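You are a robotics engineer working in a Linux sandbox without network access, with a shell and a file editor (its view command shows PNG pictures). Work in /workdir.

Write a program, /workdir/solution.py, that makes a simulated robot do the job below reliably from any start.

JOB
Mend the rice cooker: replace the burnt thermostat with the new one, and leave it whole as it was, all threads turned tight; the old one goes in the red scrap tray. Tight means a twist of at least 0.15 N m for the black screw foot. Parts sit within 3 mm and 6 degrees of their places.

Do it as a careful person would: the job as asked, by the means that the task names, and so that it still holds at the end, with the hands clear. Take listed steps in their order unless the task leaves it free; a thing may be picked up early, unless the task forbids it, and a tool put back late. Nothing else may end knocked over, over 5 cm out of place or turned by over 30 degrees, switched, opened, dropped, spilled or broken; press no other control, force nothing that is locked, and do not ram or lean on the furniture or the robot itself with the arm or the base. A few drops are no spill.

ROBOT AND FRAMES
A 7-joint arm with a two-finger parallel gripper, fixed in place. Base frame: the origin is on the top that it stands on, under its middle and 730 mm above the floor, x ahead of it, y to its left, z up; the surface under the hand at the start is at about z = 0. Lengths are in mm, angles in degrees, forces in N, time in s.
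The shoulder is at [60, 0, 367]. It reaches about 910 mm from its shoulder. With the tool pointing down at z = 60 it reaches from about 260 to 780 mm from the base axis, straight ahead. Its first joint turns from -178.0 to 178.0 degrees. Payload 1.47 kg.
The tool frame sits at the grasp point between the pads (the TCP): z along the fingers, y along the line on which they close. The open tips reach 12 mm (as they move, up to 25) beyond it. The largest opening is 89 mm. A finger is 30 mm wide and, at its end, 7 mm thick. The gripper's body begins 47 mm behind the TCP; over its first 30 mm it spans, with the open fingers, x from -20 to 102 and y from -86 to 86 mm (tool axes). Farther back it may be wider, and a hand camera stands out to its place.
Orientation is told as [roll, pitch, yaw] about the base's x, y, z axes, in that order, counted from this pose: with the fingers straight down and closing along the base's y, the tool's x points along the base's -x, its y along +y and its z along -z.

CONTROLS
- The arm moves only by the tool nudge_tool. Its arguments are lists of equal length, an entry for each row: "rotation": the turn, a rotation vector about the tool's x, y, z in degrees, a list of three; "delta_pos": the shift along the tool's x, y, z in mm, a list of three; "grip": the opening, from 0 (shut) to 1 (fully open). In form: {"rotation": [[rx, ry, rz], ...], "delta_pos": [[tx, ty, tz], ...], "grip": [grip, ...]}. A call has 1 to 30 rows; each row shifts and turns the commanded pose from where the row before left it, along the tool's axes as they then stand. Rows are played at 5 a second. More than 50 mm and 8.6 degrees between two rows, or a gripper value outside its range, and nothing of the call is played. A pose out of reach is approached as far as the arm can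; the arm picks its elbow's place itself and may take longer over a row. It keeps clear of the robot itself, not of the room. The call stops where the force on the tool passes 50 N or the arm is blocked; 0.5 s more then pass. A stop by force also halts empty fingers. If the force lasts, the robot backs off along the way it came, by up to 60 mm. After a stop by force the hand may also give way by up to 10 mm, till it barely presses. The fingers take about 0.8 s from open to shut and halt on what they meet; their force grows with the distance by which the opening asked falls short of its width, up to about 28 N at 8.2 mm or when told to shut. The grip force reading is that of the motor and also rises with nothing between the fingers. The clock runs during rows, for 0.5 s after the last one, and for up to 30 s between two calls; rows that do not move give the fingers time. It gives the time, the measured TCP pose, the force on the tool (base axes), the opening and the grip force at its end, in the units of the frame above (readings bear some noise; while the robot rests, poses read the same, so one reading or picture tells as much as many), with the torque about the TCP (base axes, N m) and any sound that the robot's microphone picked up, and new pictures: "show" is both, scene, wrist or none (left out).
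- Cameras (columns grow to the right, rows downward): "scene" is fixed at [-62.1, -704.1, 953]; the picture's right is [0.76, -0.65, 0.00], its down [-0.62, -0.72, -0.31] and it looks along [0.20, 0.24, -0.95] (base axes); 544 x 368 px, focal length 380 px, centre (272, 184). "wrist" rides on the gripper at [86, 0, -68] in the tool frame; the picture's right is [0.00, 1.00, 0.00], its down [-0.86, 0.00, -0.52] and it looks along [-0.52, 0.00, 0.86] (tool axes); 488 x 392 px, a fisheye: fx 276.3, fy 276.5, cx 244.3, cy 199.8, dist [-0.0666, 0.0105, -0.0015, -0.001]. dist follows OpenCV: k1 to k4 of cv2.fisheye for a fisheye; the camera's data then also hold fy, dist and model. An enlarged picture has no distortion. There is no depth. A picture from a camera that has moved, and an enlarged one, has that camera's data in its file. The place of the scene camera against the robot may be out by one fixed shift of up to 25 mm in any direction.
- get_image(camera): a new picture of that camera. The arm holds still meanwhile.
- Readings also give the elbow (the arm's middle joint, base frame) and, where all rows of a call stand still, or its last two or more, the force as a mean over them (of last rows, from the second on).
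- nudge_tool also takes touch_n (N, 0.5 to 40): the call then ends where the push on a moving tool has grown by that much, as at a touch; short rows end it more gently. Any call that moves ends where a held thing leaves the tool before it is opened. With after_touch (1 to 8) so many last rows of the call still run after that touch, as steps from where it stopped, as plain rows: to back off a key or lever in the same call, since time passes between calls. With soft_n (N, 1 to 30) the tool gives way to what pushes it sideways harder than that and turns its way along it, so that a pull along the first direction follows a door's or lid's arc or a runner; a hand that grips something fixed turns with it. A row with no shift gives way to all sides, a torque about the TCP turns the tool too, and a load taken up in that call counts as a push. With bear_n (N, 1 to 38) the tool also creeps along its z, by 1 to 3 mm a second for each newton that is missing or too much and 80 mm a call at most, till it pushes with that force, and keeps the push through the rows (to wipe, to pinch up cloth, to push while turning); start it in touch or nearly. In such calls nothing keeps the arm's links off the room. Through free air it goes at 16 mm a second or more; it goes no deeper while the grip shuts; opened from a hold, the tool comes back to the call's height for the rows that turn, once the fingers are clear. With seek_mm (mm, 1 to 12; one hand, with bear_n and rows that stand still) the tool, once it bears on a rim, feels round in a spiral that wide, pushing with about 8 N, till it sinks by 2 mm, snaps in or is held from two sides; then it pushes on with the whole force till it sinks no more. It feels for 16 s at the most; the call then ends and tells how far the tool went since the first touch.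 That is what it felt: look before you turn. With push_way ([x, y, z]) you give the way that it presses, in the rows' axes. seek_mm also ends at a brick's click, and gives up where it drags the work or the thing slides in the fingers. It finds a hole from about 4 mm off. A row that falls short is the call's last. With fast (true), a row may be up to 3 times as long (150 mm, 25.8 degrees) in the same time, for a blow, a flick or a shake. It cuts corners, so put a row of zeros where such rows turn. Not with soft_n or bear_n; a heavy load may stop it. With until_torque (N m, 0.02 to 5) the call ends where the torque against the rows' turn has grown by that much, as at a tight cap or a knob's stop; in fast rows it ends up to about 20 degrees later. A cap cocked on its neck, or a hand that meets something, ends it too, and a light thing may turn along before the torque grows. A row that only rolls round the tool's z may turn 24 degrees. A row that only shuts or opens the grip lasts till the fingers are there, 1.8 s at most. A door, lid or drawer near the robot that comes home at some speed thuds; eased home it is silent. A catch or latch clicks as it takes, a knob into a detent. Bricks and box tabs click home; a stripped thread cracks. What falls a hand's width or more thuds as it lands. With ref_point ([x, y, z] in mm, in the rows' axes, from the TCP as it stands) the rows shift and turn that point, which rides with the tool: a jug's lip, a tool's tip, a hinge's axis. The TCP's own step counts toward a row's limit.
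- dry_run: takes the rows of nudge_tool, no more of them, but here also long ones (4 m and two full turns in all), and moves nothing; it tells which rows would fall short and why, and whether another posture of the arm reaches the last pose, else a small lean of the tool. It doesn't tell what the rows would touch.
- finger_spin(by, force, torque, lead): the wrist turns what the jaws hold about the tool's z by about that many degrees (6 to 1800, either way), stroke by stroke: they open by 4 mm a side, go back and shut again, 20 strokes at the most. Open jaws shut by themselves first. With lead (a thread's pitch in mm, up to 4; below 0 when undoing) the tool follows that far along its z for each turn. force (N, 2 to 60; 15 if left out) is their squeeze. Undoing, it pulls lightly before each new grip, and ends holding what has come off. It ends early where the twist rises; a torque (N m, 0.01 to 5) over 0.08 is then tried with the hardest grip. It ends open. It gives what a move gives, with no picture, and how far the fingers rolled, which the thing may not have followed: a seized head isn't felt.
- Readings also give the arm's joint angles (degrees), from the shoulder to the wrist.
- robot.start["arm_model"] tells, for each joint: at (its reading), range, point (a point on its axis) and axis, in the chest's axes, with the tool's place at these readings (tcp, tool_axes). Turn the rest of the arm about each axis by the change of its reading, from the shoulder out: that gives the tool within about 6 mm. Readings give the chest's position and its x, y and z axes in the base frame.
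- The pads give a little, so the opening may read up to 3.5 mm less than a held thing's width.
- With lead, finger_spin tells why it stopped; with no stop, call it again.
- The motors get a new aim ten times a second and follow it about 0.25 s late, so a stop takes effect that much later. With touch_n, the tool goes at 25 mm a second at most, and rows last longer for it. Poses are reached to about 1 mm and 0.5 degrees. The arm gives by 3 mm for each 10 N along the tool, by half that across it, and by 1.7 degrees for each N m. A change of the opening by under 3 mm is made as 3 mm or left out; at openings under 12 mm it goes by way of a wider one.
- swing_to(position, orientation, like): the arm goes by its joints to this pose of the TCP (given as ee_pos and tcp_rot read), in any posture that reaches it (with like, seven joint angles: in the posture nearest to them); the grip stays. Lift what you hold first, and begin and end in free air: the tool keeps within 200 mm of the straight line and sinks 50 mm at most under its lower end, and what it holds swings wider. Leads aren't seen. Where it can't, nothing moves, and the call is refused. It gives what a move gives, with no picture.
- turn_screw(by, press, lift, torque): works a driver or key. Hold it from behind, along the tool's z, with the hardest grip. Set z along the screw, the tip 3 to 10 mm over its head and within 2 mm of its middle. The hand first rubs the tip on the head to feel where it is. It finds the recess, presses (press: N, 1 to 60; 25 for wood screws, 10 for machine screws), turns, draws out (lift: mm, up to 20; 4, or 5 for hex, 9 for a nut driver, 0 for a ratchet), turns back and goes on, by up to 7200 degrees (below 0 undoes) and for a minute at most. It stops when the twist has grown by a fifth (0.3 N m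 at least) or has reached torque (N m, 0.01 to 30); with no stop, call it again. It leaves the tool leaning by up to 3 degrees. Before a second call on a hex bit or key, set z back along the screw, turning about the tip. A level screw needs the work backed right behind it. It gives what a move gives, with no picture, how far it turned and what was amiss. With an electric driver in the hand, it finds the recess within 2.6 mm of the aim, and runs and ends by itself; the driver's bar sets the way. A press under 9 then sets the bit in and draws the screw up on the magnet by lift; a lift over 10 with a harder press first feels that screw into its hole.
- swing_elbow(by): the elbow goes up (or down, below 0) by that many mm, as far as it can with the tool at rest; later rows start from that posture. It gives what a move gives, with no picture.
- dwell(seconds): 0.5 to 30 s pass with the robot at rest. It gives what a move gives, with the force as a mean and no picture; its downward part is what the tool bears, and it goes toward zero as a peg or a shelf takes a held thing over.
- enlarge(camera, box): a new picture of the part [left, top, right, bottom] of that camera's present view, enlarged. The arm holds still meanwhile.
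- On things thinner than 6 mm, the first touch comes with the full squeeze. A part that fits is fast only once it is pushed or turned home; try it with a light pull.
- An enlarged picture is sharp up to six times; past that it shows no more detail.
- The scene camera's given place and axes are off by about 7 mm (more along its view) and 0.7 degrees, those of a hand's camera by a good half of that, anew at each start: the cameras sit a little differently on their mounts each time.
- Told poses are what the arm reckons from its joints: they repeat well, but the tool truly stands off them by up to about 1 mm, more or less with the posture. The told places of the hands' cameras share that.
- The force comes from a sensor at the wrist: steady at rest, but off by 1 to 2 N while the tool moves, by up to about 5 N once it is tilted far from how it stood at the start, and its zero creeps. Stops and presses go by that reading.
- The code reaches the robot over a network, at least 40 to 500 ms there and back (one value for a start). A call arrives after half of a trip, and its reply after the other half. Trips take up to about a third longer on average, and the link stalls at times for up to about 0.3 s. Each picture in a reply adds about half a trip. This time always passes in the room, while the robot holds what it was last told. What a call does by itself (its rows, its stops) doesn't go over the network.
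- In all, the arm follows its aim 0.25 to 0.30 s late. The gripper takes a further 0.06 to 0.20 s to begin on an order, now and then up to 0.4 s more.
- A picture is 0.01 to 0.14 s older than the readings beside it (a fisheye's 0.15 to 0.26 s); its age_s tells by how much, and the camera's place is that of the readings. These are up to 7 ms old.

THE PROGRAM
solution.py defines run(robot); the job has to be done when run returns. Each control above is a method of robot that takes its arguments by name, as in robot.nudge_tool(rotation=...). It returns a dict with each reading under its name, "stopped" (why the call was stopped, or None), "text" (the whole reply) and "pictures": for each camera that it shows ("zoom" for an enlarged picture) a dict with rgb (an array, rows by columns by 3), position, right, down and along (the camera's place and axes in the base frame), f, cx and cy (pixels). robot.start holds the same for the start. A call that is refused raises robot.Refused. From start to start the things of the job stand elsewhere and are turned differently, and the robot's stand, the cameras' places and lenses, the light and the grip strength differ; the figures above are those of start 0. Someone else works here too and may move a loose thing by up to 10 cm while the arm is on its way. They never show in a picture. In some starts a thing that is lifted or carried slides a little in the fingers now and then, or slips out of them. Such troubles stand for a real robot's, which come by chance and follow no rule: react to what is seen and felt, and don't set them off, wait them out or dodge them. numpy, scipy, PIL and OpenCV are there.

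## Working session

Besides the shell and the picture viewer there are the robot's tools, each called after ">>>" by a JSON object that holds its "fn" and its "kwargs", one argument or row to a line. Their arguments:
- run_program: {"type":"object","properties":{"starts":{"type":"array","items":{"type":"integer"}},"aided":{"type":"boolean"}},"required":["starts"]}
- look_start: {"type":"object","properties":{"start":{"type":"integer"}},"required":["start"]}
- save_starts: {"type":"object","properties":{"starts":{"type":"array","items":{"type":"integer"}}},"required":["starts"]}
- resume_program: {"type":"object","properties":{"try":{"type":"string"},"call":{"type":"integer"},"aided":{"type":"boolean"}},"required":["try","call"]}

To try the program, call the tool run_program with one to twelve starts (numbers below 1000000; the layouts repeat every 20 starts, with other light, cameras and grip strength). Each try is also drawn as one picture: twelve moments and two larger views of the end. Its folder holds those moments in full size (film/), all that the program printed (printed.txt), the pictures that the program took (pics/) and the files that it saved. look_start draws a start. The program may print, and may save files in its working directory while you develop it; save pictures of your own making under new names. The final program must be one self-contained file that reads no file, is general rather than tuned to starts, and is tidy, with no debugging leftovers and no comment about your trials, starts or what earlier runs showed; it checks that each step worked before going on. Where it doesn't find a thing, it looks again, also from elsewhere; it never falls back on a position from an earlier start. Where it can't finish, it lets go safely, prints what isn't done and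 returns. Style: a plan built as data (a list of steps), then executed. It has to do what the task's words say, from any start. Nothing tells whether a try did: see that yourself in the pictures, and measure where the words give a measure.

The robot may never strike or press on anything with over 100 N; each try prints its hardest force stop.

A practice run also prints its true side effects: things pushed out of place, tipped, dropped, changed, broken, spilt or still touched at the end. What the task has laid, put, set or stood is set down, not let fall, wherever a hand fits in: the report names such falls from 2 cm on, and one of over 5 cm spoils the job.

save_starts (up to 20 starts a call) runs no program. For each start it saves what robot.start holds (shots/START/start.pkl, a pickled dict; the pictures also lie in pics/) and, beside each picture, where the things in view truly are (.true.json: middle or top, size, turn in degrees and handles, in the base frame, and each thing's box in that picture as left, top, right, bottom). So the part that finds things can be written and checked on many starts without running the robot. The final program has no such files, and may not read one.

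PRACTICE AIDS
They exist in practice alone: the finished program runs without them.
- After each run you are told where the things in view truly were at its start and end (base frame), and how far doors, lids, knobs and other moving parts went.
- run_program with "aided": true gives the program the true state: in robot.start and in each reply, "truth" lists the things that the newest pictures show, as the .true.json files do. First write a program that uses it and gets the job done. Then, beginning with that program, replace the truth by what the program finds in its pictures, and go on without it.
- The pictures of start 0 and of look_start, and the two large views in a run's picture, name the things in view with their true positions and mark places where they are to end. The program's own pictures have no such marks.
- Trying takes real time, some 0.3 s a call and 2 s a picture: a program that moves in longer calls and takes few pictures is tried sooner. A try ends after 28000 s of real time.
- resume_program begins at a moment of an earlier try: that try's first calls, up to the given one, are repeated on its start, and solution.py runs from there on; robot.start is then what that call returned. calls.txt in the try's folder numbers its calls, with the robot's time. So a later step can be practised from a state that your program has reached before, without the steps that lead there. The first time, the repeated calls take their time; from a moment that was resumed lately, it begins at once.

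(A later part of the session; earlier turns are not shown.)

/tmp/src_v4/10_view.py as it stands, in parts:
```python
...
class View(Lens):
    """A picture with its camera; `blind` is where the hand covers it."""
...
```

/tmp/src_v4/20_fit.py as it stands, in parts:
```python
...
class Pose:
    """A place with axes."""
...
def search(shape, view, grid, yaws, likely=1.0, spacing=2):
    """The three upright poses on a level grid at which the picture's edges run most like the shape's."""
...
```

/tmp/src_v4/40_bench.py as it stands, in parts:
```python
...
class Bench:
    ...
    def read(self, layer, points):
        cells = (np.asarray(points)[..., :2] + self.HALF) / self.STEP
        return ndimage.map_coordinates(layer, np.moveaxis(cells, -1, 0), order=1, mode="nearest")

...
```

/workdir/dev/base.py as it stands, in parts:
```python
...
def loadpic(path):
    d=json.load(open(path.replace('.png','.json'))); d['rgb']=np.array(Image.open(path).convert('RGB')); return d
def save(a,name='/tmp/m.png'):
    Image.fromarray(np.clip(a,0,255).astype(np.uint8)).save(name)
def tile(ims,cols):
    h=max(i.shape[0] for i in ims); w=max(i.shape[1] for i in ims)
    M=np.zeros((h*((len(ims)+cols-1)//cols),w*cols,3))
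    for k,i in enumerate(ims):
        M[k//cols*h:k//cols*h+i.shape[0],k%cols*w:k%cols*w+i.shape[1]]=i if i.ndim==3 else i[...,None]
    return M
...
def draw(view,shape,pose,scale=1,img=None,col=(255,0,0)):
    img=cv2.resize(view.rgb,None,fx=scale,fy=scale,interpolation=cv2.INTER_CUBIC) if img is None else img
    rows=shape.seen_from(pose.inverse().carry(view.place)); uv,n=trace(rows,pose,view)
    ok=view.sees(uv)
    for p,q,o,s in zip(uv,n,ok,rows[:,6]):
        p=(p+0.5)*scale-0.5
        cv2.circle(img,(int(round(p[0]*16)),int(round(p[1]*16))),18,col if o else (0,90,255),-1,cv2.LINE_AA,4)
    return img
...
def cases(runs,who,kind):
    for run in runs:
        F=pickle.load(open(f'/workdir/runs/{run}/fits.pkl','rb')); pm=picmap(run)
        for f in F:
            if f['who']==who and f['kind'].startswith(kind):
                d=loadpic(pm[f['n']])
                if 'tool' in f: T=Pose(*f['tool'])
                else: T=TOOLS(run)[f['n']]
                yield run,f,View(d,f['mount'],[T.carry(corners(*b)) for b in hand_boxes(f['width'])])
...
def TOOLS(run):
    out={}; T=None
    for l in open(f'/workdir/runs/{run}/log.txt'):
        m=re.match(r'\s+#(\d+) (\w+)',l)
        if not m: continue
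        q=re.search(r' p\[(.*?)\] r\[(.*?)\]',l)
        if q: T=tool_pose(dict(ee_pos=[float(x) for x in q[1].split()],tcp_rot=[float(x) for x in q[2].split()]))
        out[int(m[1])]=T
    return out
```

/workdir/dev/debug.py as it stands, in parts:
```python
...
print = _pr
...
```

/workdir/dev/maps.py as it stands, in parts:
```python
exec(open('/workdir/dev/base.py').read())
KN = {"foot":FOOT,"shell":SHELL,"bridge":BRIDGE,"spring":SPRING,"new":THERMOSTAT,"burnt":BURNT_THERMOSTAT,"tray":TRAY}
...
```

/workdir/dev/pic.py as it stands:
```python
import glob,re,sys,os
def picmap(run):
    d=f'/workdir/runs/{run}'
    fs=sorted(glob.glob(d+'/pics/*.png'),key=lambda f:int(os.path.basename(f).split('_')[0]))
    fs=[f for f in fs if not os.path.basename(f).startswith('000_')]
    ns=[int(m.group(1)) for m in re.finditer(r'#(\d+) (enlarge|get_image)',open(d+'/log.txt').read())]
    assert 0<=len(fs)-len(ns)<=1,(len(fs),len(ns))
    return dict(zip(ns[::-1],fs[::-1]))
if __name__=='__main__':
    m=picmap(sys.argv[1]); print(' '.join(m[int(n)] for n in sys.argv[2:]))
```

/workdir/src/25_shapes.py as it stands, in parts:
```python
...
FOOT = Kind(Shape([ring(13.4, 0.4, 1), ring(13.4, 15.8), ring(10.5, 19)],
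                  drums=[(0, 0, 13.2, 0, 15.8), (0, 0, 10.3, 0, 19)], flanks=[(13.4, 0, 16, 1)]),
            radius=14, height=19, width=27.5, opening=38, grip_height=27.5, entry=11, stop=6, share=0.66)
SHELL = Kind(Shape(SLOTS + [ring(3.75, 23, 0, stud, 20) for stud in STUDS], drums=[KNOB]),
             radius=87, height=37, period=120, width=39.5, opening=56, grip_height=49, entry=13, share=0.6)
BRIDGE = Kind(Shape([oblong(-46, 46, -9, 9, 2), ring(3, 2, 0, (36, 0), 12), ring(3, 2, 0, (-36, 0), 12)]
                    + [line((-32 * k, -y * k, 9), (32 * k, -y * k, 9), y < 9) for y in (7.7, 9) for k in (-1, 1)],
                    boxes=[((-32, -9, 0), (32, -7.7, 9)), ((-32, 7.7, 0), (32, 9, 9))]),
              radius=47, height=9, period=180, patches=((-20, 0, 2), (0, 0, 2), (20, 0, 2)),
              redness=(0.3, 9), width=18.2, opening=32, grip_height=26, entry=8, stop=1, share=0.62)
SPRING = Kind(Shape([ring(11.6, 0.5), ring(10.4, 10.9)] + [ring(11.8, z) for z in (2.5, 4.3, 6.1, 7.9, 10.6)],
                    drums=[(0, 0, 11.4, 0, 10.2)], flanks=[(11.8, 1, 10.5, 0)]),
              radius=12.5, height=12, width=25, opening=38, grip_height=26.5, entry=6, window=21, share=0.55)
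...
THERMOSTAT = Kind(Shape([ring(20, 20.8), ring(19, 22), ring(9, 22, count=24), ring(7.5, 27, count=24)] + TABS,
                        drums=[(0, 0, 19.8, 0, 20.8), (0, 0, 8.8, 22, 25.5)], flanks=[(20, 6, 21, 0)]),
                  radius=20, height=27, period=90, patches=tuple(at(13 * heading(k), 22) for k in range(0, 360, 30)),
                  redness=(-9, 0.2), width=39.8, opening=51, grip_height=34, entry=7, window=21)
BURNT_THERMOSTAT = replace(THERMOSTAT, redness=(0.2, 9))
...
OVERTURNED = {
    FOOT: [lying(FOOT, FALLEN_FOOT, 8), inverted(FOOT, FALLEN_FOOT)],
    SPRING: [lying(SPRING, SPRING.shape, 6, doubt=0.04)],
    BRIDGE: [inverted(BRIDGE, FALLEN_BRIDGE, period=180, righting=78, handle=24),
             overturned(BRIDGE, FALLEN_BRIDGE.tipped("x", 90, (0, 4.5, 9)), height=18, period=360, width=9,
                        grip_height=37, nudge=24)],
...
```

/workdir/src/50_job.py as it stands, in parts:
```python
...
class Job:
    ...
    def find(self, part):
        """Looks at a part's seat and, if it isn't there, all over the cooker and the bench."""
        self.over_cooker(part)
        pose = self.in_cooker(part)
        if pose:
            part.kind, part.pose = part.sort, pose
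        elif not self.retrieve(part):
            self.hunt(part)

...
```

>>> {"fn": "run_program", "kwargs": {
  "starts": [140,141,143,144,145,146,147,148,149,150,151,152],
  "aided": true
}}

```text
start 140: the program ran to its end; ended at 645 s after 398 calls; force stops 0; side effects: none; picture: runs/026_start140/film.png
truly, at the start (base frame, mm): new thermostat middle [178.0, -780.0, 14.0], turned -49.0 degrees; cream base shell middle [217.0, -380.0, 107.0], turned -90.0 degrees; black screw foot middle [277.0, -380.0, 121.0], turned -90.0 degrees; black screw foot middle [187.0, -432.0, 121.0], turned -90.0 degrees; black screw foot middle [187.0, -328.0, 121.0], turned -90.0 degrees; scrap tray top [276.0, -610.0, 4.0], turned 0.0 degrees; red scrap tray middle [276.0, -610.0, 13.0], turned 0.0 degrees
truly, at the end (base frame, mm): new thermostat middle [177.0, -404.0, 92.0], turned 83.0 degrees; coil spring middle [57.0, -580.0, 6.0], turned -100.0 degrees; cream base shell middle [-23.0, -380.0, 19.0], turned -121.0 degrees; metal bridge middle [127.0, -560.0, 5.0], turned -80.0 degrees; black screw foot middle [375.0, -261.0, 10.0], turned -74.0 degrees; black screw foot middle [437.0, -221.0, 10.0], turned 76.0 degrees; black screw foot middle [17.0, -520.0, 10.0], turned -36.0 degrees; burnt thermostat middle [275.0, -609.0, 18.0], turned -89.0 degrees; scrap tray top [276.0, -610.0, 4.0], turned 0.0 degrees; red scrap tray middle [276.0, -610.0, 13.0], turned 0.0 degrees; rice cooker leaflet middle [501.0, -554.0, 133.0], turned -95.0 degrees; green round capacitor middle [201.0, -102.0, 25.0], turned 90.0 degrees; short white header middle [147.0, -102.0, 18.0], turned -90.0 degrees; black round capacitor middle [309.0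, -102.0, 22.0], turned -90.0 degrees; large yellow transformer middle [363.0, -102.0, 27.0], turned 90.0 degrees
DROP bridge [0 0]
take_off bridge: it slipped out of the fingers
DROP new [0 0]
put_in new thermostat: it slipped out of the fingers
put_in new thermostat: it has fallen where the hand can't get at it
put_in new thermostat: it has fallen where the hand can't get at it
put_in new thermostat: it has fallen where the hand can't get at it
Not done: put_in new thermostat; put_in spring; clip_on bridge; put_in shell; screw_on foot 1; screw_on foot 2; screw_on foot 3; scrap burnt thermostat
cpu 67

start 141: the program ran to its end; ended at 1247 s after 697 calls; force stops 0; side effects: cooker burnt was dropped, not set down; picture: runs/026_start141/film.png
truly, at the start (base frame, mm): new thermostat middle [719.0, 57.0, 14.0], turned -44.0 degrees; cream base shell middle [480.0, 217.0, 107.0], turned 0.0 degrees; black screw foot middle [480.0, 277.0, 121.0], turned 0.0 degrees; black screw foot middle [532.0, 187.0, 121.0], turned 0.0 degrees; black screw foot middle [428.0, 187.0, 121.0], turned 0.0 degrees; scrap tray top [824.0, 143.0, 4.0], turned 175.0 degrees
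truly, at the end (base frame, mm): new thermostat middle [719.0, 57.0, 14.0], turned -44.0 degrees; coil spring middle [497.0, 153.0, 78.0], turned 52.0 degrees; cream base shell middle [482.0, -23.0, 19.0], turned -30.0 degrees; metal bridge middle [370.0, 398.0, 5.0], turned 60.0 degrees; black screw foot middle [641.0, 97.0, 10.0], turned 172.0 degrees; black screw foot middle [680.0, 157.0, 10.0], turned 178.0 degrees; black screw foot middle [331.0, 77.0, 10.0], turned 172.0 degrees; burnt thermostat middle [451.0, 191.0, 92.0], turned -88.0 degrees; scrap tray top [824.0, 143.0, 4.0], turned 175.0 degrees; rice cooker leaflet middle [696.0, 467.0, 133.0], turned -10.0 degrees; red scrap tray middle [824.0, 143.0, 13.0], turned 175.0 degrees
DROP bridge [0 0]
take_off bridge: it slipped out of the fingers
DROP spring [-22 -3]
take_off spring: it slipped out of the fingers
take_off spring: it has fallen where the hand can't get at it
take_off spring: it has fallen where the hand can't get at it
DROP burnt [-61 11]
scrap burnt thermostat: it slipped out of the fingers
scrap burnt thermostat: it is nowhere to be seen
scrap burnt thermostat: it is nowhere to be seen
scrap burnt thermostat: it is nowhere to be seen
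Not done: scrap burnt thermostat; put_in new thermostat; put_in spring; clip_on bridge; put_in shell; screw_on foot 1; screw_on foot 2; screw_on foot 3; scrap burnt thermostat
cpu 105

start 143: the program ran to its end; ended at 820 s after 497 calls; force stops 0; side effects: none; picture: runs/026_start143/film.png
truly, at the start (base frame, mm): new thermostat middle [579.0, -288.0, 14.0], turned 42.0 degrees; cream base shell middle [493.0, -115.0, 107.0], turned -45.0 degrees; black screw foot middle [535.0, -73.0, 121.0], turned -45.0 degrees; black screw foot middle [508.0, -173.0, 121.0], turned -45.0 degrees; black screw foot middle [435.0, -100.0, 121.0], turned -45.0 degrees; scrap tray top [710.0, -263.0, 4.0], turned 173.0 degrees
truly, at the end (base frame, mm): new thermostat middle [493.0, -115.0, 78.0], turned 45.0 degrees; coil spring middle [458.0, -113.0, 78.0], turned -34.0 degrees; cream base shell middle [283.0, -275.0, 19.0], turned -80.0 degrees; metal bridge middle [493.0, -335.0, 5.0], turned -70.0 degrees; black screw foot middle [292.0, -147.0, 10.0], turned 156.0 degrees; black screw foot middle [413.0, -406.0, 10.0], turned 153.0 degrees; black screw foot middle [473.0, 75.0, 10.0], turned 38.0 degrees; burnt thermostat middle [710.0, -267.0, 24.0], turned -7.0 degrees; scrap tray top [710.0, -263.0, 4.0], turned 173.0 degrees; rice cooker leaflet middle [776.0, -30.0, 133.0], turned -50.0 degrees; green round capacitor middle [285.0, 70.0, 25.0], turned 135.0 degrees; red scrap tray middle [710.0, -263.0, 13.0], turned 173.0 degrees; short white header middle [247.0, 32.0, 18.0], turned -45.0 degrees; black round capacitor middle [361.0, 146.0, 22.0], turned -45.0 degrees; large yellow transformer middle [399.0, 185.0, 27.0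], turned 135.0 degrees
scrap burnt thermostat: it slipped out of the fingers
scrap burnt thermostat: it slipped out of the fingers
scrap burnt thermostat: the hand can't get at it
DROP spring [-36 14]
put_in spring: it slipped out of the fingers
put_in spring: it has fallen where the hand can't get at it
put_in spring: it has fallen where the hand can't get at it
put_in spring: it has fallen where the hand can't get at it
Not done: put_in spring; clip_on bridge; put_in shell; screw_on foot 1; screw_on foot 2; screw_on foot 3; scrap burnt thermostat
cpu 54

start 144: the program ran to its end; ended at 913 s after 507 calls; force stops 0; side effects: none; picture: runs/026_start144/film.png
truly, at the start (base frame, mm): new thermostat middle [134.0, -578.0, 14.0], turned -134.0 degrees; cream base shell middle [267.0, -330.0, 107.0], turned -90.0 degrees; black screw foot middle [327.0, -330.0, 121.0], turned -90.0 degrees; black screw foot middle [237.0, -382.0, 121.0], turned -90.0 degrees; black screw foot middle [237.0, -278.0, 121.0], turned -90.0 degrees; scrap tray top [280.0, -543.0, 4.0], turned -19.0 degrees; red scrap tray middle [280.0, -543.0, 13.0], turned -19.0 degrees; rice cooker leaflet middle [547.0, -513.0, 133.0], turned -98.0 degrees
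truly, at the end (base frame, mm): new thermostat middle [134.0, -578.0, 14.0], turned -134.0 degrees; coil spring middle [168.0, -510.0, 6.0], turned -110.0 degrees; cream base shell middle [26.0, -332.0, 19.0], turned -129.0 degrees; metal bridge middle [107.0, -479.0, 5.0], turned -119.0 degrees; black screw foot middle [-4.0, -480.0, 10.0], turned -150.0 degrees; black screw foot middle [197.0, -621.0, 10.0], turned -89.0 degrees; black screw foot middle [36.0, -562.0, 10.0], turned -59.0 degrees; burnt thermostat middle [267.0, -330.0, 84.0], turned 177.0 degrees; scrap tray top [280.0, -543.0, 4.0], turned -19.0 degrees; red scrap tray middle [280.0, -543.0, 13.0], turned -19.0 degrees; rice cooker leaflet middle [547.0, -513.0, 133.0], turned -98.0 degrees; green round capacitor middle [251.0, -52.0, 25.0], turned 90.0 degrees; short white header middle [197.0, -52.0, 18.0], turned -90.0 degrees; black round capacitor middle [359.0, -52.0, 22.0], turned -90.0 degrees; large yellow transformer middle [413.0, -52.0, 27.0], turned 90.0 degrees
DROP burnt [-20 -23]
scrap burnt thermostat: it slipped out of the fingers
scrap burnt thermostat: it is nowhere to be seen
scrap burnt thermostat: it is nowhere to be seen
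scrap burnt thermostat: it has fallen where the hand can't get at it
Not done: scrap burnt thermostat; put_in new thermostat; put_in spring; clip_on bridge; put_in shell; screw_on foot 1; screw_on foot 2; screw_on foot 3; scrap burnt thermostat
cpu 71

start 145: the program ran to its end; ended at 615 s after 394 calls; force stops 0; side effects: none; picture: runs/026_start145/film.png
truly, at the start (base frame, mm): new thermostat middle [191.0, -554.0, 14.0], turned 142.0 degrees; cream base shell middle [217.0, -280.0, 107.0], turned -90.0 degrees; metal bridge middle [217.0, -280.0, 103.0], turned -90.0 degrees; black screw foot middle [277.0, -280.0, 121.0], turned -90.0 degrees; black screw foot middle [187.0, -332.0, 121.0], turned -90.0 degrees; black screw foot middle [187.0, -228.0, 121.0], turned -90.0 degrees; scrap tray top [80.0, -435.0, 4.0], turned 59.0 degrees; large yellow transformer middle [363.0, -2.0, 27.0], turned 90.0 degrees; black round capacitor middle [309.0, -2.0, 22.0], turned -90.0 degrees; finned heat sink middle [365.0, 66.0, 28.0], turned -90.0 degrees; yellow block capacitor middle [309.0, 66.0, 22.0], turned 0.0 degrees; large brown capacitor middle [255.0, 66.0, 32.0], turned 0.0 degrees; green round capacitor middle [201.0, -2.0, 25.0], turned 90.0 degrees; rice cooker leaflet middle [452.0, -485.0, 133.0], turned -92.0 degrees
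truly, at the end (base frame, mm): new thermostat middle [191.0, -554.0, 14.0], turned 142.0 degrees; coil spring middle [218.0, -280.0, 92.0], turned -94.0 degrees; cream base shell middle [-22.0, -281.0, 19.0], turned -150.0 degrees; metal bridge middle [194.0, -264.0, 89.0], turned -135.0 degrees; black screw foot middle [168.0, -479.0, 10.0], turned -65.0 degrees; black screw foot middle [108.0, -560.0, 10.0], turned 4.0 degrees; black screw foot middle [-41.0, -431.0, 10.0], turned 60.0 degrees; burnt thermostat middle [218.0, -280.0, 78.0], turned -90.0 degrees; scrap tray top [80.0, -435.0, 4.0], turned 59.0 degrees; red scrap tray middle [80.0, -435.0, 13.0], turned 59.0 degrees; rice cooker leaflet middle [452.0, -485.0, 133.0], turned -92.0 degrees; green round capacitor middle [201.0, -2.0, 25.0], turned 90.0 degrees; short white header middle [147.0, -2.0, 18.0], turned -90.0 degrees; black round capacitor middle [309.0, -2.0, 22.0], turned -90.0 degrees
DROP foot [4 57]
take_off foot 3: it slipped out of the fingers
DROP shell [0 0]
take_off shell: it slipped out of the fingers
DROP bridge [-22 22]
take_off bridge: it slipped out of the fingers
take_off spring: the fingers met something on the way down
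take_off spring: the fingers met something on the way down
take_off spring: the fingers met something on the way down
take_off spring: the fingers met something on the way down
Not done: take_off spring; scrap burnt thermostat; put_in new thermostat; put_in spring; clip_on bridge; put_in shell; screw_on foot 1; screw_on foot 2; screw_on foot 3; scrap burnt thermostat
cpu 66

start 146: the program ran to its end; ended at 718 s after 457 calls; force stops 0; side effects: none; picture: runs/026_start146/film.png
truly, at the start (base frame, mm): new thermostat middle [130.0, -515.0, 14.0], turned -5.0 degrees; cream base shell middle [267.0, -380.0, 107.0], turned -90.0 degrees; black screw foot middle [327.0, -380.0, 121.0], turned -90.0 degrees; black screw foot middle [237.0, -432.0, 121.0], turned -90.0 degrees; black screw foot middle [237.0, -328.0, 121.0], turned -90.0 degrees; scrap tray top [107.0, -722.0, 4.0], turned -5.0 degrees; rice cooker leaflet middle [538.0, -521.0, 133.0], turned -87.0 degrees; black round capacitor middle [359.0, -102.0, 22.0], turned -90.0 degrees; green round capacitor middle [251.0, -102.0, 25.0], turned 90.0 degrees; large yellow transformer middle [413.0, -102.0, 27.0], turned 90.0 degrees
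truly, at the end (base frame, mm): new thermostat middle [266.0, -380.0, 78.0], turned 48.0 degrees; coil spring middle [214.0, -335.0, 84.0], turned 164.0 degrees; cream base shell middle [26.0, -379.0, 19.0], turned -120.0 degrees; metal bridge middle [266.0, -580.0, 5.0], turned -100.0 degrees; black screw foot middle [156.0, -591.0, 10.0], turned -136.0 degrees; black screw foot middle [386.0, -231.0, 10.0], turned 97.0 degrees; black screw foot middle [46.0, -530.0, 10.0], turned -37.0 degrees; burnt thermostat middle [107.0, -720.0, 18.0], turned -96.0 degrees; scrap tray top [107.0, -722.0, 4.0], turned -5.0 degrees; rice cooker leaflet middle [538.0, -521.0, 133.0], turned -87.0 degrees; green round capacitor middle [251.0, -102.0, 25.0], turned 90.0 degrees; short white header middle [197.0, -102.0, 18.0], turned -90.0 degrees; black round capacitor middle [359.0, -102.0, 22.0], turned -90.0 degrees; large yellow transformer middle [413.0, -102.0, 27.0], turned 90.0 degrees
DROP foot [-30 52]
take_off foot 2: it slipped out of the fingers
DROP spring [-44 16]
take_off spring: it slipped out of the fingers
DROP new [0 0]
put_in new thermostat: it slipped out of the fingers
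put_in spring: the hand can't get at it
put_in spring: the hand can't get at it
put_in spring: the hand can't get at it
put_in spring: the hand can't get at it
Not done: put_in spring; clip_on bridge; put_in shell; screw_on foot 1; screw_on foot 2; screw_on foot 3; scrap burnt thermostat
cpu 26

start 147: the program ran to its end; ended at 850 s after 568 calls; force stops 0; side effects: none; picture: runs/026_start147/film.png
truly, at the start (base frame, mm): new thermostat middle [271.0, -550.0, 14.0], turned -48.0 degrees; cream base shell middle [217.0, -380.0, 107.0], turned -90.0 degrees; black screw foot middle [277.0, -380.0, 121.0], turned -90.0 degrees; black screw foot middle [187.0, -432.0, 121.0], turned -90.0 degrees; black screw foot middle [187.0, -328.0, 121.0], turned -90.0 degrees; scrap tray top [104.0, -657.0, 4.0], turned 13.0 degrees; red scrap tray middle [104.0, -657.0, 13.0], turned 13.0 degrees
truly, at the end (base frame, mm): new thermostat middle [271.0, -550.0, 14.0], turned -48.0 degrees; coil spring middle [173.0, -353.0, 78.0], turned 89.0 degrees; cream base shell middle [-23.0, -381.0, 19.0], turned -120.0 degrees; metal bridge middle [56.0, -529.0, 5.0], turned -111.0 degrees; black screw foot middle [205.0, -601.0, 10.0], turned -117.0 degrees; black screw foot middle [57.0, -272.0, 10.0], turned 38.0 degrees; black screw foot middle [-35.0, -531.0, 10.0], turned -28.0 degrees; burnt thermostat middle [216.0, -380.0, 78.0], turned -91.0 degrees; scrap tray top [104.0, -657.0, 4.0], turned 13.0 degrees; rice cooker leaflet middle [447.0, -578.0, 133.0], turned -92.0 degrees; red scrap tray middle [104.0, -657.0, 13.0], turned 13.0 degrees
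DROP spring [0 0]
take_off spring: it slipped out of the fingers
take_off spring: it is nowhere to be seen
take_off spring: it is nowhere to be seen
take_off spring: it is nowhere to be seen
Not done: take_off spring; scrap burnt thermostat; put_in new thermostat; put_in spring; clip_on bridge; put_in shell; screw_on foot 1; screw_on foot 2; screw_on foot 3; scrap burnt thermostat
cpu 64

start 148: the program ran to its end; ended at 636 s after 326 calls; force stops 0; side effects: none; picture: runs/026_start148/film.png
truly, at the start (base frame, mm): new thermostat middle [282.0, -475.0, 14.0], turned 19.0 degrees; cream base shell middle [217.0, -280.0, 107.0], turned -90.0 degrees; black screw foot middle [277.0, -280.0, 121.0], turned -90.0 degrees; black screw foot middle [187.0, -332.0, 121.0], turned -90.0 degrees; black screw foot middle [187.0, -228.0, 121.0], turned -90.0 degrees; scrap tray top [91.0, -484.0, 4.0], turned -93.0 degrees; rice cooker leaflet middle [475.0, -342.0, 133.0], turned -103.0 degrees
truly, at the end (base frame, mm): 
DROP foot [60 0]
take_off foot 1: it slipped out of the fingers
DROP bridge [-26 25]
take_off bridge: it slipped out of the fingers
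take_off bridge: it has fallen where the hand can't get at it
take_off bridge: it has fallen where the hand can't get at it
take_off bridge: it has fallen where the hand can't get at it
Not done: take_off bridge; take_off spring; scrap burnt thermostat; put_in new thermostat; put_in spring; clip_on bridge; put_in shell; screw_on foot 1; screw_on foot 2; screw_on foot 3; scrap burnt thermostat
cpu 94

start 149: the program ran to its end; ended at 534 s after 337 calls; force stops 0; side effects: none; picture: runs/026_start149/film.png
truly, at the start (base frame, mm): new thermostat middle [112.0, -662.0, 14.0], turned 66.0 degrees; cream base shell middle [267.0, -330.0, 107.0], turned -90.0 degrees; black screw foot middle [327.0, -330.0, 121.0], turned -90.0 degrees; black screw foot middle [237.0, -382.0, 121.0], turned -90.0 degrees; black screw foot middle [237.0, -278.0, 121.0], turned -90.0 degrees; scrap tray top [166.0, -512.0, 4.0], turned -42.0 degrees; large yellow transformer middle [413.0, -52.0, 27.0], turned 90.0 degrees; black round capacitor middle [359.0, -52.0, 22.0], turned -90.0 degrees; large brown capacitor middle [305.0, 16.0, 32.0], turned 0.0 degrees; finned heat sink middle [415.0, 16.0, 28.0], turned -90.0 degrees; green round capacitor middle [251.0, -52.0, 25.0], turned 90.0 degrees; yellow block capacitor middle [359.0, 16.0, 22.0], turned 0.0 degrees; small teal transformer middle [251.0, 16.0, 22.0], turned -90.0 degrees; short white header middle [197.0, -52.0, 18.0], turned -90.0 degrees; black round capacitor middle [197.0, 16.0, 22.0], turned 0.0 degrees
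truly, at the end (base frame, mm): new thermostat middle [112.0, -662.0, 14.0], turned 66.0 degrees; coil spring middle [316.0, -283.0, 78.0], turned -87.0 degrees; cream base shell middle [27.0, -329.0, 19.0], turned -130.0 degrees; metal bridge middle [338.0, -519.0, 5.0], turned -100.0 degrees; black screw foot middle [256.0, -600.0, 10.0], turned -86.0 degrees; black screw foot middle [387.0, -180.0, 10.0], turned -130.0 degrees; black screw foot middle [38.0, -480.0, 10.0], turned -46.0 degrees; burnt thermostat middle [267.0, -330.0, 78.0], turned -90.0 degrees; scrap tray top [166.0, -512.0, 4.0], turned -42.0 degrees; rice cooker leaflet middle [535.0, -459.0, 133.0], turned -86.0 degrees; red scrap tray middle [166.0, -512.0, 13.0], turned -42.0 degrees; green round capacitor middle [251.0, -52.0, 25.0], turned 90.0 degrees; short white header middle [197.0, -52.0, 18.0], turned -90.0 degrees; black round capacitor middle [359.0, -52.0, 22.0], turned -90.0 degrees; large yellow transformer middle [413.0, -52.0, 27.0], turned 90.0 degrees
DROP foot [-30 -52]
take_off foot 3: it slipped out of the fingers
DROP spring [49 48]
take_off spring: it slipped out of the fingers
take_off spring: it has fallen where the hand can't get at it
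take_off spring: it has fallen where the hand can't get at it
take_off spring: it has fallen where the hand can't get at it
Not done: take_off spring; scrap burnt thermostat; put_in new thermostat; put_in spring; clip_on bridge; put_in shell; screw_on foot 1; screw_on foot 2; screw_on foot 3; scrap burnt thermostat
cpu 23

start 150: the program ran to its end; ended at 810 s after 562 calls; force stops 0; side effects: none; picture: runs/026_start150/film.png
truly, at the start (base frame, mm): new thermostat middle [683.0, 102.0, 14.0], turned 88.0 degrees; cream base shell middle [480.0, 217.0, 107.0], turned 0.0 degrees; black screw foot middle [480.0, 277.0, 121.0], turned 0.0 degrees; black screw foot middle [532.0, 187.0, 121.0], turned 0.0 degrees; black screw foot middle [428.0, 187.0, 121.0], turned 0.0 degrees; scrap tray top [677.0, 227.0, 4.0], turned 42.0 degrees; large yellow transformer middle [202.0, 363.0, 27.0], turned -180.0 degrees; finned heat sink middle [134.0, 365.0, 28.0], turned 0.0 degrees; black round capacitor middle [202.0, 309.0, 22.0], turned 0.0 degrees; yellow block capacitor middle [134.0, 309.0, 22.0], turned 90.0 degrees; large brown capacitor middle [134.0, 255.0, 32.0], turned 90.0 degrees; green round capacitor middle [202.0, 201.0, 25.0], turned 180.0 degrees; small teal transformer middle [134.0, 201.0, 22.0], turned 0.0 degrees; short white header middle [202.0, 147.0, 18.0], turned 0.0 degrees; power board leaflet middle [-135.0, 504.0, 133.0], turned 0.0 degrees
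truly, at the end (base frame, mm): new thermostat middle [683.0, 102.0, 14.0], turned 88.0 degrees; coil spring middle [480.0, 217.0, 92.0], turned 0.0 degrees; cream base shell middle [390.0, 279.0, 69.0], turned 17.0 degrees; metal bridge middle [480.0, 217.0, 103.0], turned 0.0 degrees; black screw foot middle [611.0, 57.0, 10.0], turned 163.0 degrees; black screw foot middle [699.0, 26.0, 10.0], turned 174.0 degrees; black screw foot middle [631.0, -13.0, 10.0], turned -155.0 degrees; burnt thermostat middle [480.0, 217.0, 78.0], turned 0.0 degrees; scrap tray top [677.0, 227.0, 4.0], turned 42.0 degrees; rice cooker leaflet middle [630.0, 428.0, 133.0], turned -3.0 degrees; red scrap tray middle [677.0, 227.0, 13.0], turned 42.0 degrees
DROP foot [-30 52]
take_off foot 2: it slipped out of the fingers
DROP shell [14 13]
take_off shell: it slipped out of the fingers
take_off shell: it is nowhere to be seen
take_off shell: it is nowhere to be seen
take_off shell: it is nowhere to be seen
Not done: take_off shell; take_off bridge; take_off spring; scrap burnt thermostat; put_in new thermostat; put_in spring; clip_on bridge; put_in shell; screw_on foot 1; screw_on foot 2; screw_on foot 3; scrap burnt thermostat
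cpu 87

start 151: the program ran to its end; ended at 617 s after 354 calls; force stops 0; side effects: none; picture: runs/026_start151/film.png
truly, at the start (base frame, mm): new thermostat middle [382.0, 35.0, 14.0], turned 142.0 degrees; cream base shell middle [592.0, 214.0, 107.0], turned -135.0 degrees; black screw foot middle [634.0, 172.0, 121.0], turned -135.0 degrees; black screw foot middle [534.0, 199.0, 121.0], turned -135.0 degrees; black screw foot middle [607.0, 272.0, 121.0], turned -135.0 degrees; scrap tray top [561.0, 40.0, 4.0], turned 130.0 degrees; red scrap tray middle [561.0, 40.0, 13.0], turned 130.0 degrees; rice cooker leaflet middle [709.0, -72.0, 133.0], turned -132.0 degrees
truly, at the end (base frame, mm): new thermostat middle [382.0, 35.0, 14.0], turned 142.0 degrees; coil spring middle [597.0, 181.0, 78.0], turned 135.0 degrees; cream base shell middle [421.0, 384.0, 19.0], turned -121.0 degrees; metal bridge middle [402.0, 144.0, 5.0], turned -130.0 degrees; black screw foot middle [562.0, 405.0, 10.0], turned 52.0 degrees; black screw foot middle [332.0, 255.0, 10.0], turned 67.0 degrees; black screw foot middle [463.0, -6.0, 10.0], turned 2.0 degrees; burnt thermostat middle [592.0, 215.0, 78.0], turned -134.0 degrees; scrap tray top [561.0, 40.0, 4.0], turned 130.0 degrees; red scrap tray middle [561.0, 40.0, 13.0], turned 130.0 degrees; rice cooker leaflet middle [709.0, -72.0, 133.0], turned -132.0 degrees; green round capacitor middle [777.0, 422.0, 25.0], turned 45.0 degrees; black round capacitor middle [853.0, 346.0, 22.0], turned -135.0 degrees; short white header middle [739.0, 460.0, 18.0], turned -135.0 degrees; large yellow transformer middle [892.0, 308.0, 27.0], turned 45.0 degrees
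DROP spring [-48 2]
take_off spring: it slipped out of the fingers
take_off spring: the fingers met something on the way down
take_off spring: the fingers met something on the way down
take_off spring: the fingers met something on the way down
Not done: take_off spring; scrap burnt thermostat; put_in new thermostat; put_in spring; clip_on bridge; put_in shell; screw_on foot 1; screw_on foot 2; screw_on foot 3; scrap burnt thermostat
cpu 23

start 152: the program ran to its end; ended at 611 s after 307 calls; force stops 0; side effects: none; picture: runs/026_start152/film.png
truly, at the start (base frame, mm): new thermostat middle [461.0, -186.0, 14.0], turned -60.0 degrees; cream base shell middle [351.0, -44.0, 107.0], turned -45.0 degrees; metal bridge middle [351.0, -44.0, 103.0], turned -45.0 degrees; black screw foot middle [394.0, -2.0, 121.0], turned -45.0 degrees; black screw foot middle [367.0, -102.0, 121.0], turned -45.0 degrees; black screw foot middle [293.0, -29.0, 121.0], turned -45.0 degrees; scrap tray top [397.0, -306.0, 4.0], turned -46.0 degrees; rice cooker leaflet middle [565.0, 95.0, 133.0], turned -38.0 degrees; red scrap tray middle [397.0, -306.0, 13.0], turned -46.0 degrees
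truly, at the end (base frame, mm): new thermostat middle [461.0, -186.0, 14.0], turned -60.0 degrees; coil spring middle [352.0, -44.0, 92.0], turned -45.0 degrees; cream base shell middle [210.0, -275.0, 19.0], turned -70.0 degrees; metal bridge middle [345.0, -35.0, 103.0], turned -93.0 degrees; black screw foot middle [502.0, -255.0, 10.0], turned 4.0 degrees; black screw foot middle [522.0, -325.0, 10.0], turned 10.0 degrees; black screw foot middle [581.0, -256.0, 10.0], turned 74.0 degrees; burnt thermostat middle [351.0, -44.0, 78.0], turned -45.0 degrees; scrap tray top [397.0, -306.0, 4.0], turned -46.0 degrees; rice cooker leaflet middle [565.0, 95.0, 133.0], turned -38.0 degrees; green round capacitor middle [144.0, 141.0, 25.0], turned 135.0 degrees; red scrap tray middle [397.0, -306.0, 13.0], turned -46.0 degrees; short white header middle [105.0, 103.0, 18.0], turned -45.0 degrees; black round capacitor middle [220.0, 217.0, 22.0], turned -45.0 degrees; large yellow transformer middle [258.0, 255.0, 27.0], turned 135.0 degrees
DROP bridge [0 0]
take_off bridge: it slipped out of the fingers
take_off bridge: it has fallen where the hand can't get at it
take_off bridge: it has fallen where the hand can't get at it
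take_off bridge: it has fallen where the hand can't get at it
Not done: take_off bridge; take_off spring; scrap burnt thermostat; put_in new thermostat; put_in spring; clip_on bridge; put_in shell; screw_on foot 1; screw_on foot 2; screw_on foot 3; scrap burnt thermostat
cpu 93
```

```bash
cd /workdir && cat > /tmp/a.py <<'E'
exec(open('/workdir/dev/base.py').read())
import re
KN={"foot":FOOT,"shell":SHELL,"bridge":BRIDGE,"spring":SPRING,"new":THERMOSTAT,"burnt":BURNT_THERMOSTAT}
for k in list(KN):
    for v in OVERTURNED.get(KN[k],()): KN[k+("-side" if v.nudge else "-lying" if v.period==360 else "-inv")]=v
ims=[]
for d in sorted(glob.glob('/workdir/runs/026*')):
    run=d.split('/')[-1]; F=pickle.load(open(d+'/fits.pkl','rb')); pm=picmap(run); L=open(d+'/log.txt').read()
    drops=[int(re.findall(r'#(\d+) ',L[:m.start()])[-1]) for m in re.finditer('DROP',L)]
    for n in drops:
        f=next((f for f in F if f['n']>n and f['who']=='retrieve'),None); nxt=min([m for m in drops if m>n]+[9999])
        if f is None or f['n']>nxt: print(run[-3:],n,'no retrieve'); continue
        line=re.search(rf'SEE retrieve \S+ #{f["n"]} .*',L)[0]; print(run[-3:],line[13:])
        if f['kind'].startswith('foot'): continue
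        v=View(loadpic(pm[f['n']]),f['mount']); im=draw(v,KN[f['kind']].shape,Pose(f['place'],f['axes']))[40:440,44:444].copy()
        cv2.putText(im,run[-3:]+' '+f['kind'],(5,15),0,0.5,(255,255,0),1); ims.append(im)
save(tile(ims,4))
E
python /tmp/a.py
```

```text
140 bridge #273 share 0.67 red 0.49 ok [217.84 -369.81 100.03] yaw 110.9 lean 8.6 TRUE [218.0, -371.0, 105.0] z0 94.0 yaw -69.0 tilt 9
140 new-lying #364 share 0.70 red 0.03 ok [179.99 -404.85 71.90] yaw 173.6 lean 1.7 TRUE [177.0, -404.0, 92.0] z0 67.0 yaw 83.0 tilt 90Traceback (most recent call last):
  File "/tmp/a.py", line 15, in <module>
    v=View(loadpic(pm[f['n']]),f['mount']); im=draw(v,KN[f['kind']].shape,Pose(f['place'],f['axes']))[40:440,44:444].copy()
                                               ~~~~^^^^^^^^^^^^^^^^^^^^^^^^^^^^^^^^^^^^^^^^^^^^^^^^^^
  File "<string>", line 23, in draw
  File "/workdir/src/20_fit.py", line 73, in seen_from
    rows += [line(at(left, high), at(left, low), sign), line(at(right, low), at(right, high), sign)]
             ~~~~^^^^^^^^^^^^^^^^^^^^^^^^^^^^^^^^^^^^^
TypeError: 'str' object is not callable
```

View /tmp/m.png

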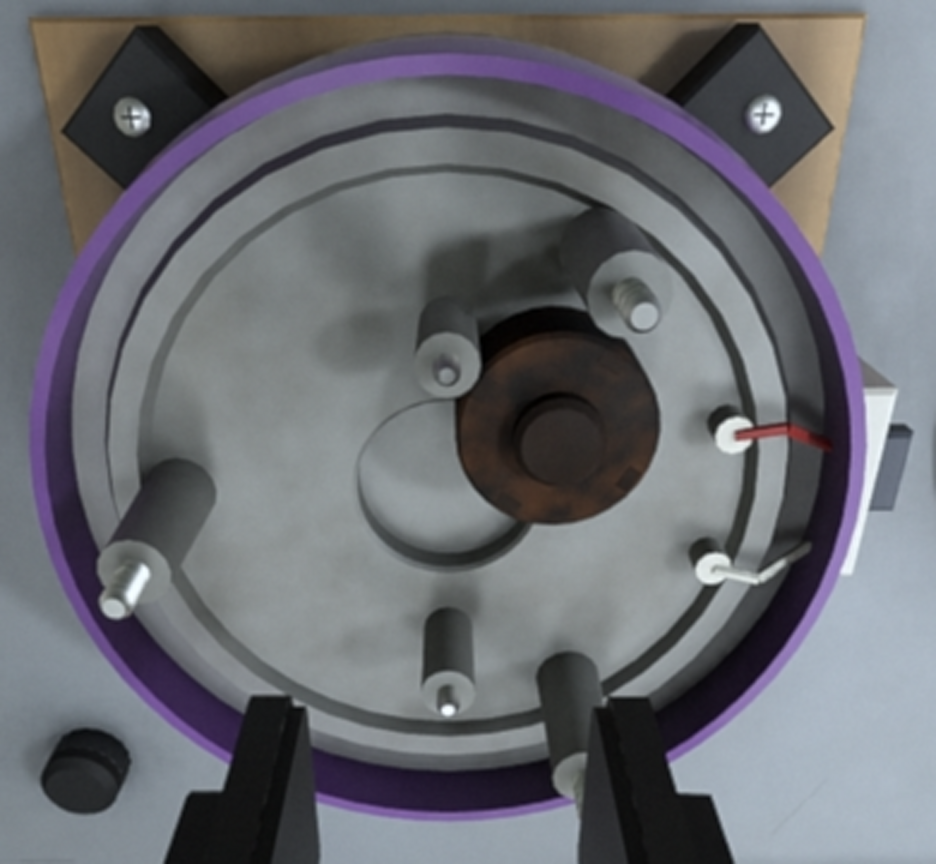

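```bash
cd /workdir && sed -i 's/line=re.search/ln=re.search/; s/print(run\[-3:\],line\[13:\])/print(run[-3:],ln[13:])/' /tmp/a.py && python /tmp/a.py
```

```text
140 bridge #273 share 0.67 red 0.49 ok [217.84 -369.81 100.03] yaw 110.9 lean 8.6 TRUE [218.0, -371.0, 105.0] z0 94.0 yaw -69.0 tilt 9
140 new-lying #364 share 0.70 red 0.03 ok [179.99 -404.85 71.90] yaw 173.6 lean 1.7 TRUE [177.0, -404.0, 92.0] z0 67.0 yaw 83.0 tilt 90
141 273 no retrieve
141 spring #323 share 0.60 red 0.08 ok [494.88 152.60 72.66] yaw 1.6 lean 5.8 TRUE [495.0, 153.0, 78.0] z0 72.0 yaw 53.0 tilt 180
141 burnt #417 share 0.37 red 0.35 NO [449.35 195.02 101.76] yaw 8.3 lean 4.3 TRUE [451.0, 191.0, 92.0] z0 70.0 yaw -88.0 tilt 90
143 spring #463 share 0.60 red 0.08 ok [457.96 -112.33 71.84] yaw 2.1 lean 3.2 TRUE [458.0, -113.0, 78.0] z0 72.0 yaw -34.0 tilt 180
144 burnt #308 share 0.28 red 0.43 NO [275.81 -331.36 73.10] yaw 57.9 lean 0.5 TRUE [267.0, -330.0, 84.0] z0 57.0 yaw 177.0 tilt 91
145 foot #229 share 0.85 red 0.07 ok [220.88 -223.54 111.61] yaw 3.0 lean 0.1 TRUE [221.0, -223.0, 122.0] z0 112.0 yaw 37.0 tilt 0
145 shell #271 share 0.93 red 0.17 ok [221.08 -282.88 102.11] yaw 112.3 lean 0.3 TRUE [221.0, -282.0, 120.0] z0 102.0 yaw -98.0 tilt 0
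145 bridge #313 share 0.30 red 0.13 NO [153.40 -250.35 80.67] yaw 61.6 lean 2.4 TRUE [195.0, -264.0, 90.0] z0 68.0 yaw -130.0 tilt 148
146 147 no retrieve
146 spring-lying #317 share 0.35 red 0.06 NO [333.20 -335.72 72.37] yaw -142.6 lean 1.9 TRUE [214.0, -335.0, 84.0] z0 67.0 yaw 164.0 tilt 90
146 424 no retrieve
147 spring #291 share 0.46 red 0.04 NO [180.30 -349.41 69.86] yaw 1.5 lean 23.4 TRUE [173.0, -353.0, 78.0] z0 72.0 yaw 89.0 tilt 0
148 83 no retrieve
148 bridge-inv #298 share 0.85 red 0.60 ok [254.05 -290.57 72.34] yaw 82.4 lean 0.1 
149 215 no retrieve
149 spring #309 share 0.61 red 0.05 ok [316.54 -283.35 75.55] yaw 1.4 lean 5.8 TRUE [316.0, -283.0, 78.0] z0 72.0 yaw -87.0 tilt 0
150 159 no retrieve
150 shell #287 share 0.15 red 0.20 NO [437.29 226.35 72.89] yaw 51.8 lean 1.9 TRUE [390.0, 279.0, 69.0] z0 -23.0 yaw 17.0 tilt 39
151 spring #305 share 0.65 red 0.06 ok [595.21 182.07 73.28] yaw -1.2 lean 15.6 TRUE [597.0, 181.0, 78.0] z0 72.0 yaw 135.0 tilt 0
152 bridge #279 share 0.73 red 0.60 ok [345.59 -34.62 99.11] yaw 86.5 lean 0.2 TRUE [345.0, -35.0, 103.0] z0 98.0 yaw -93.0 tilt 0
```

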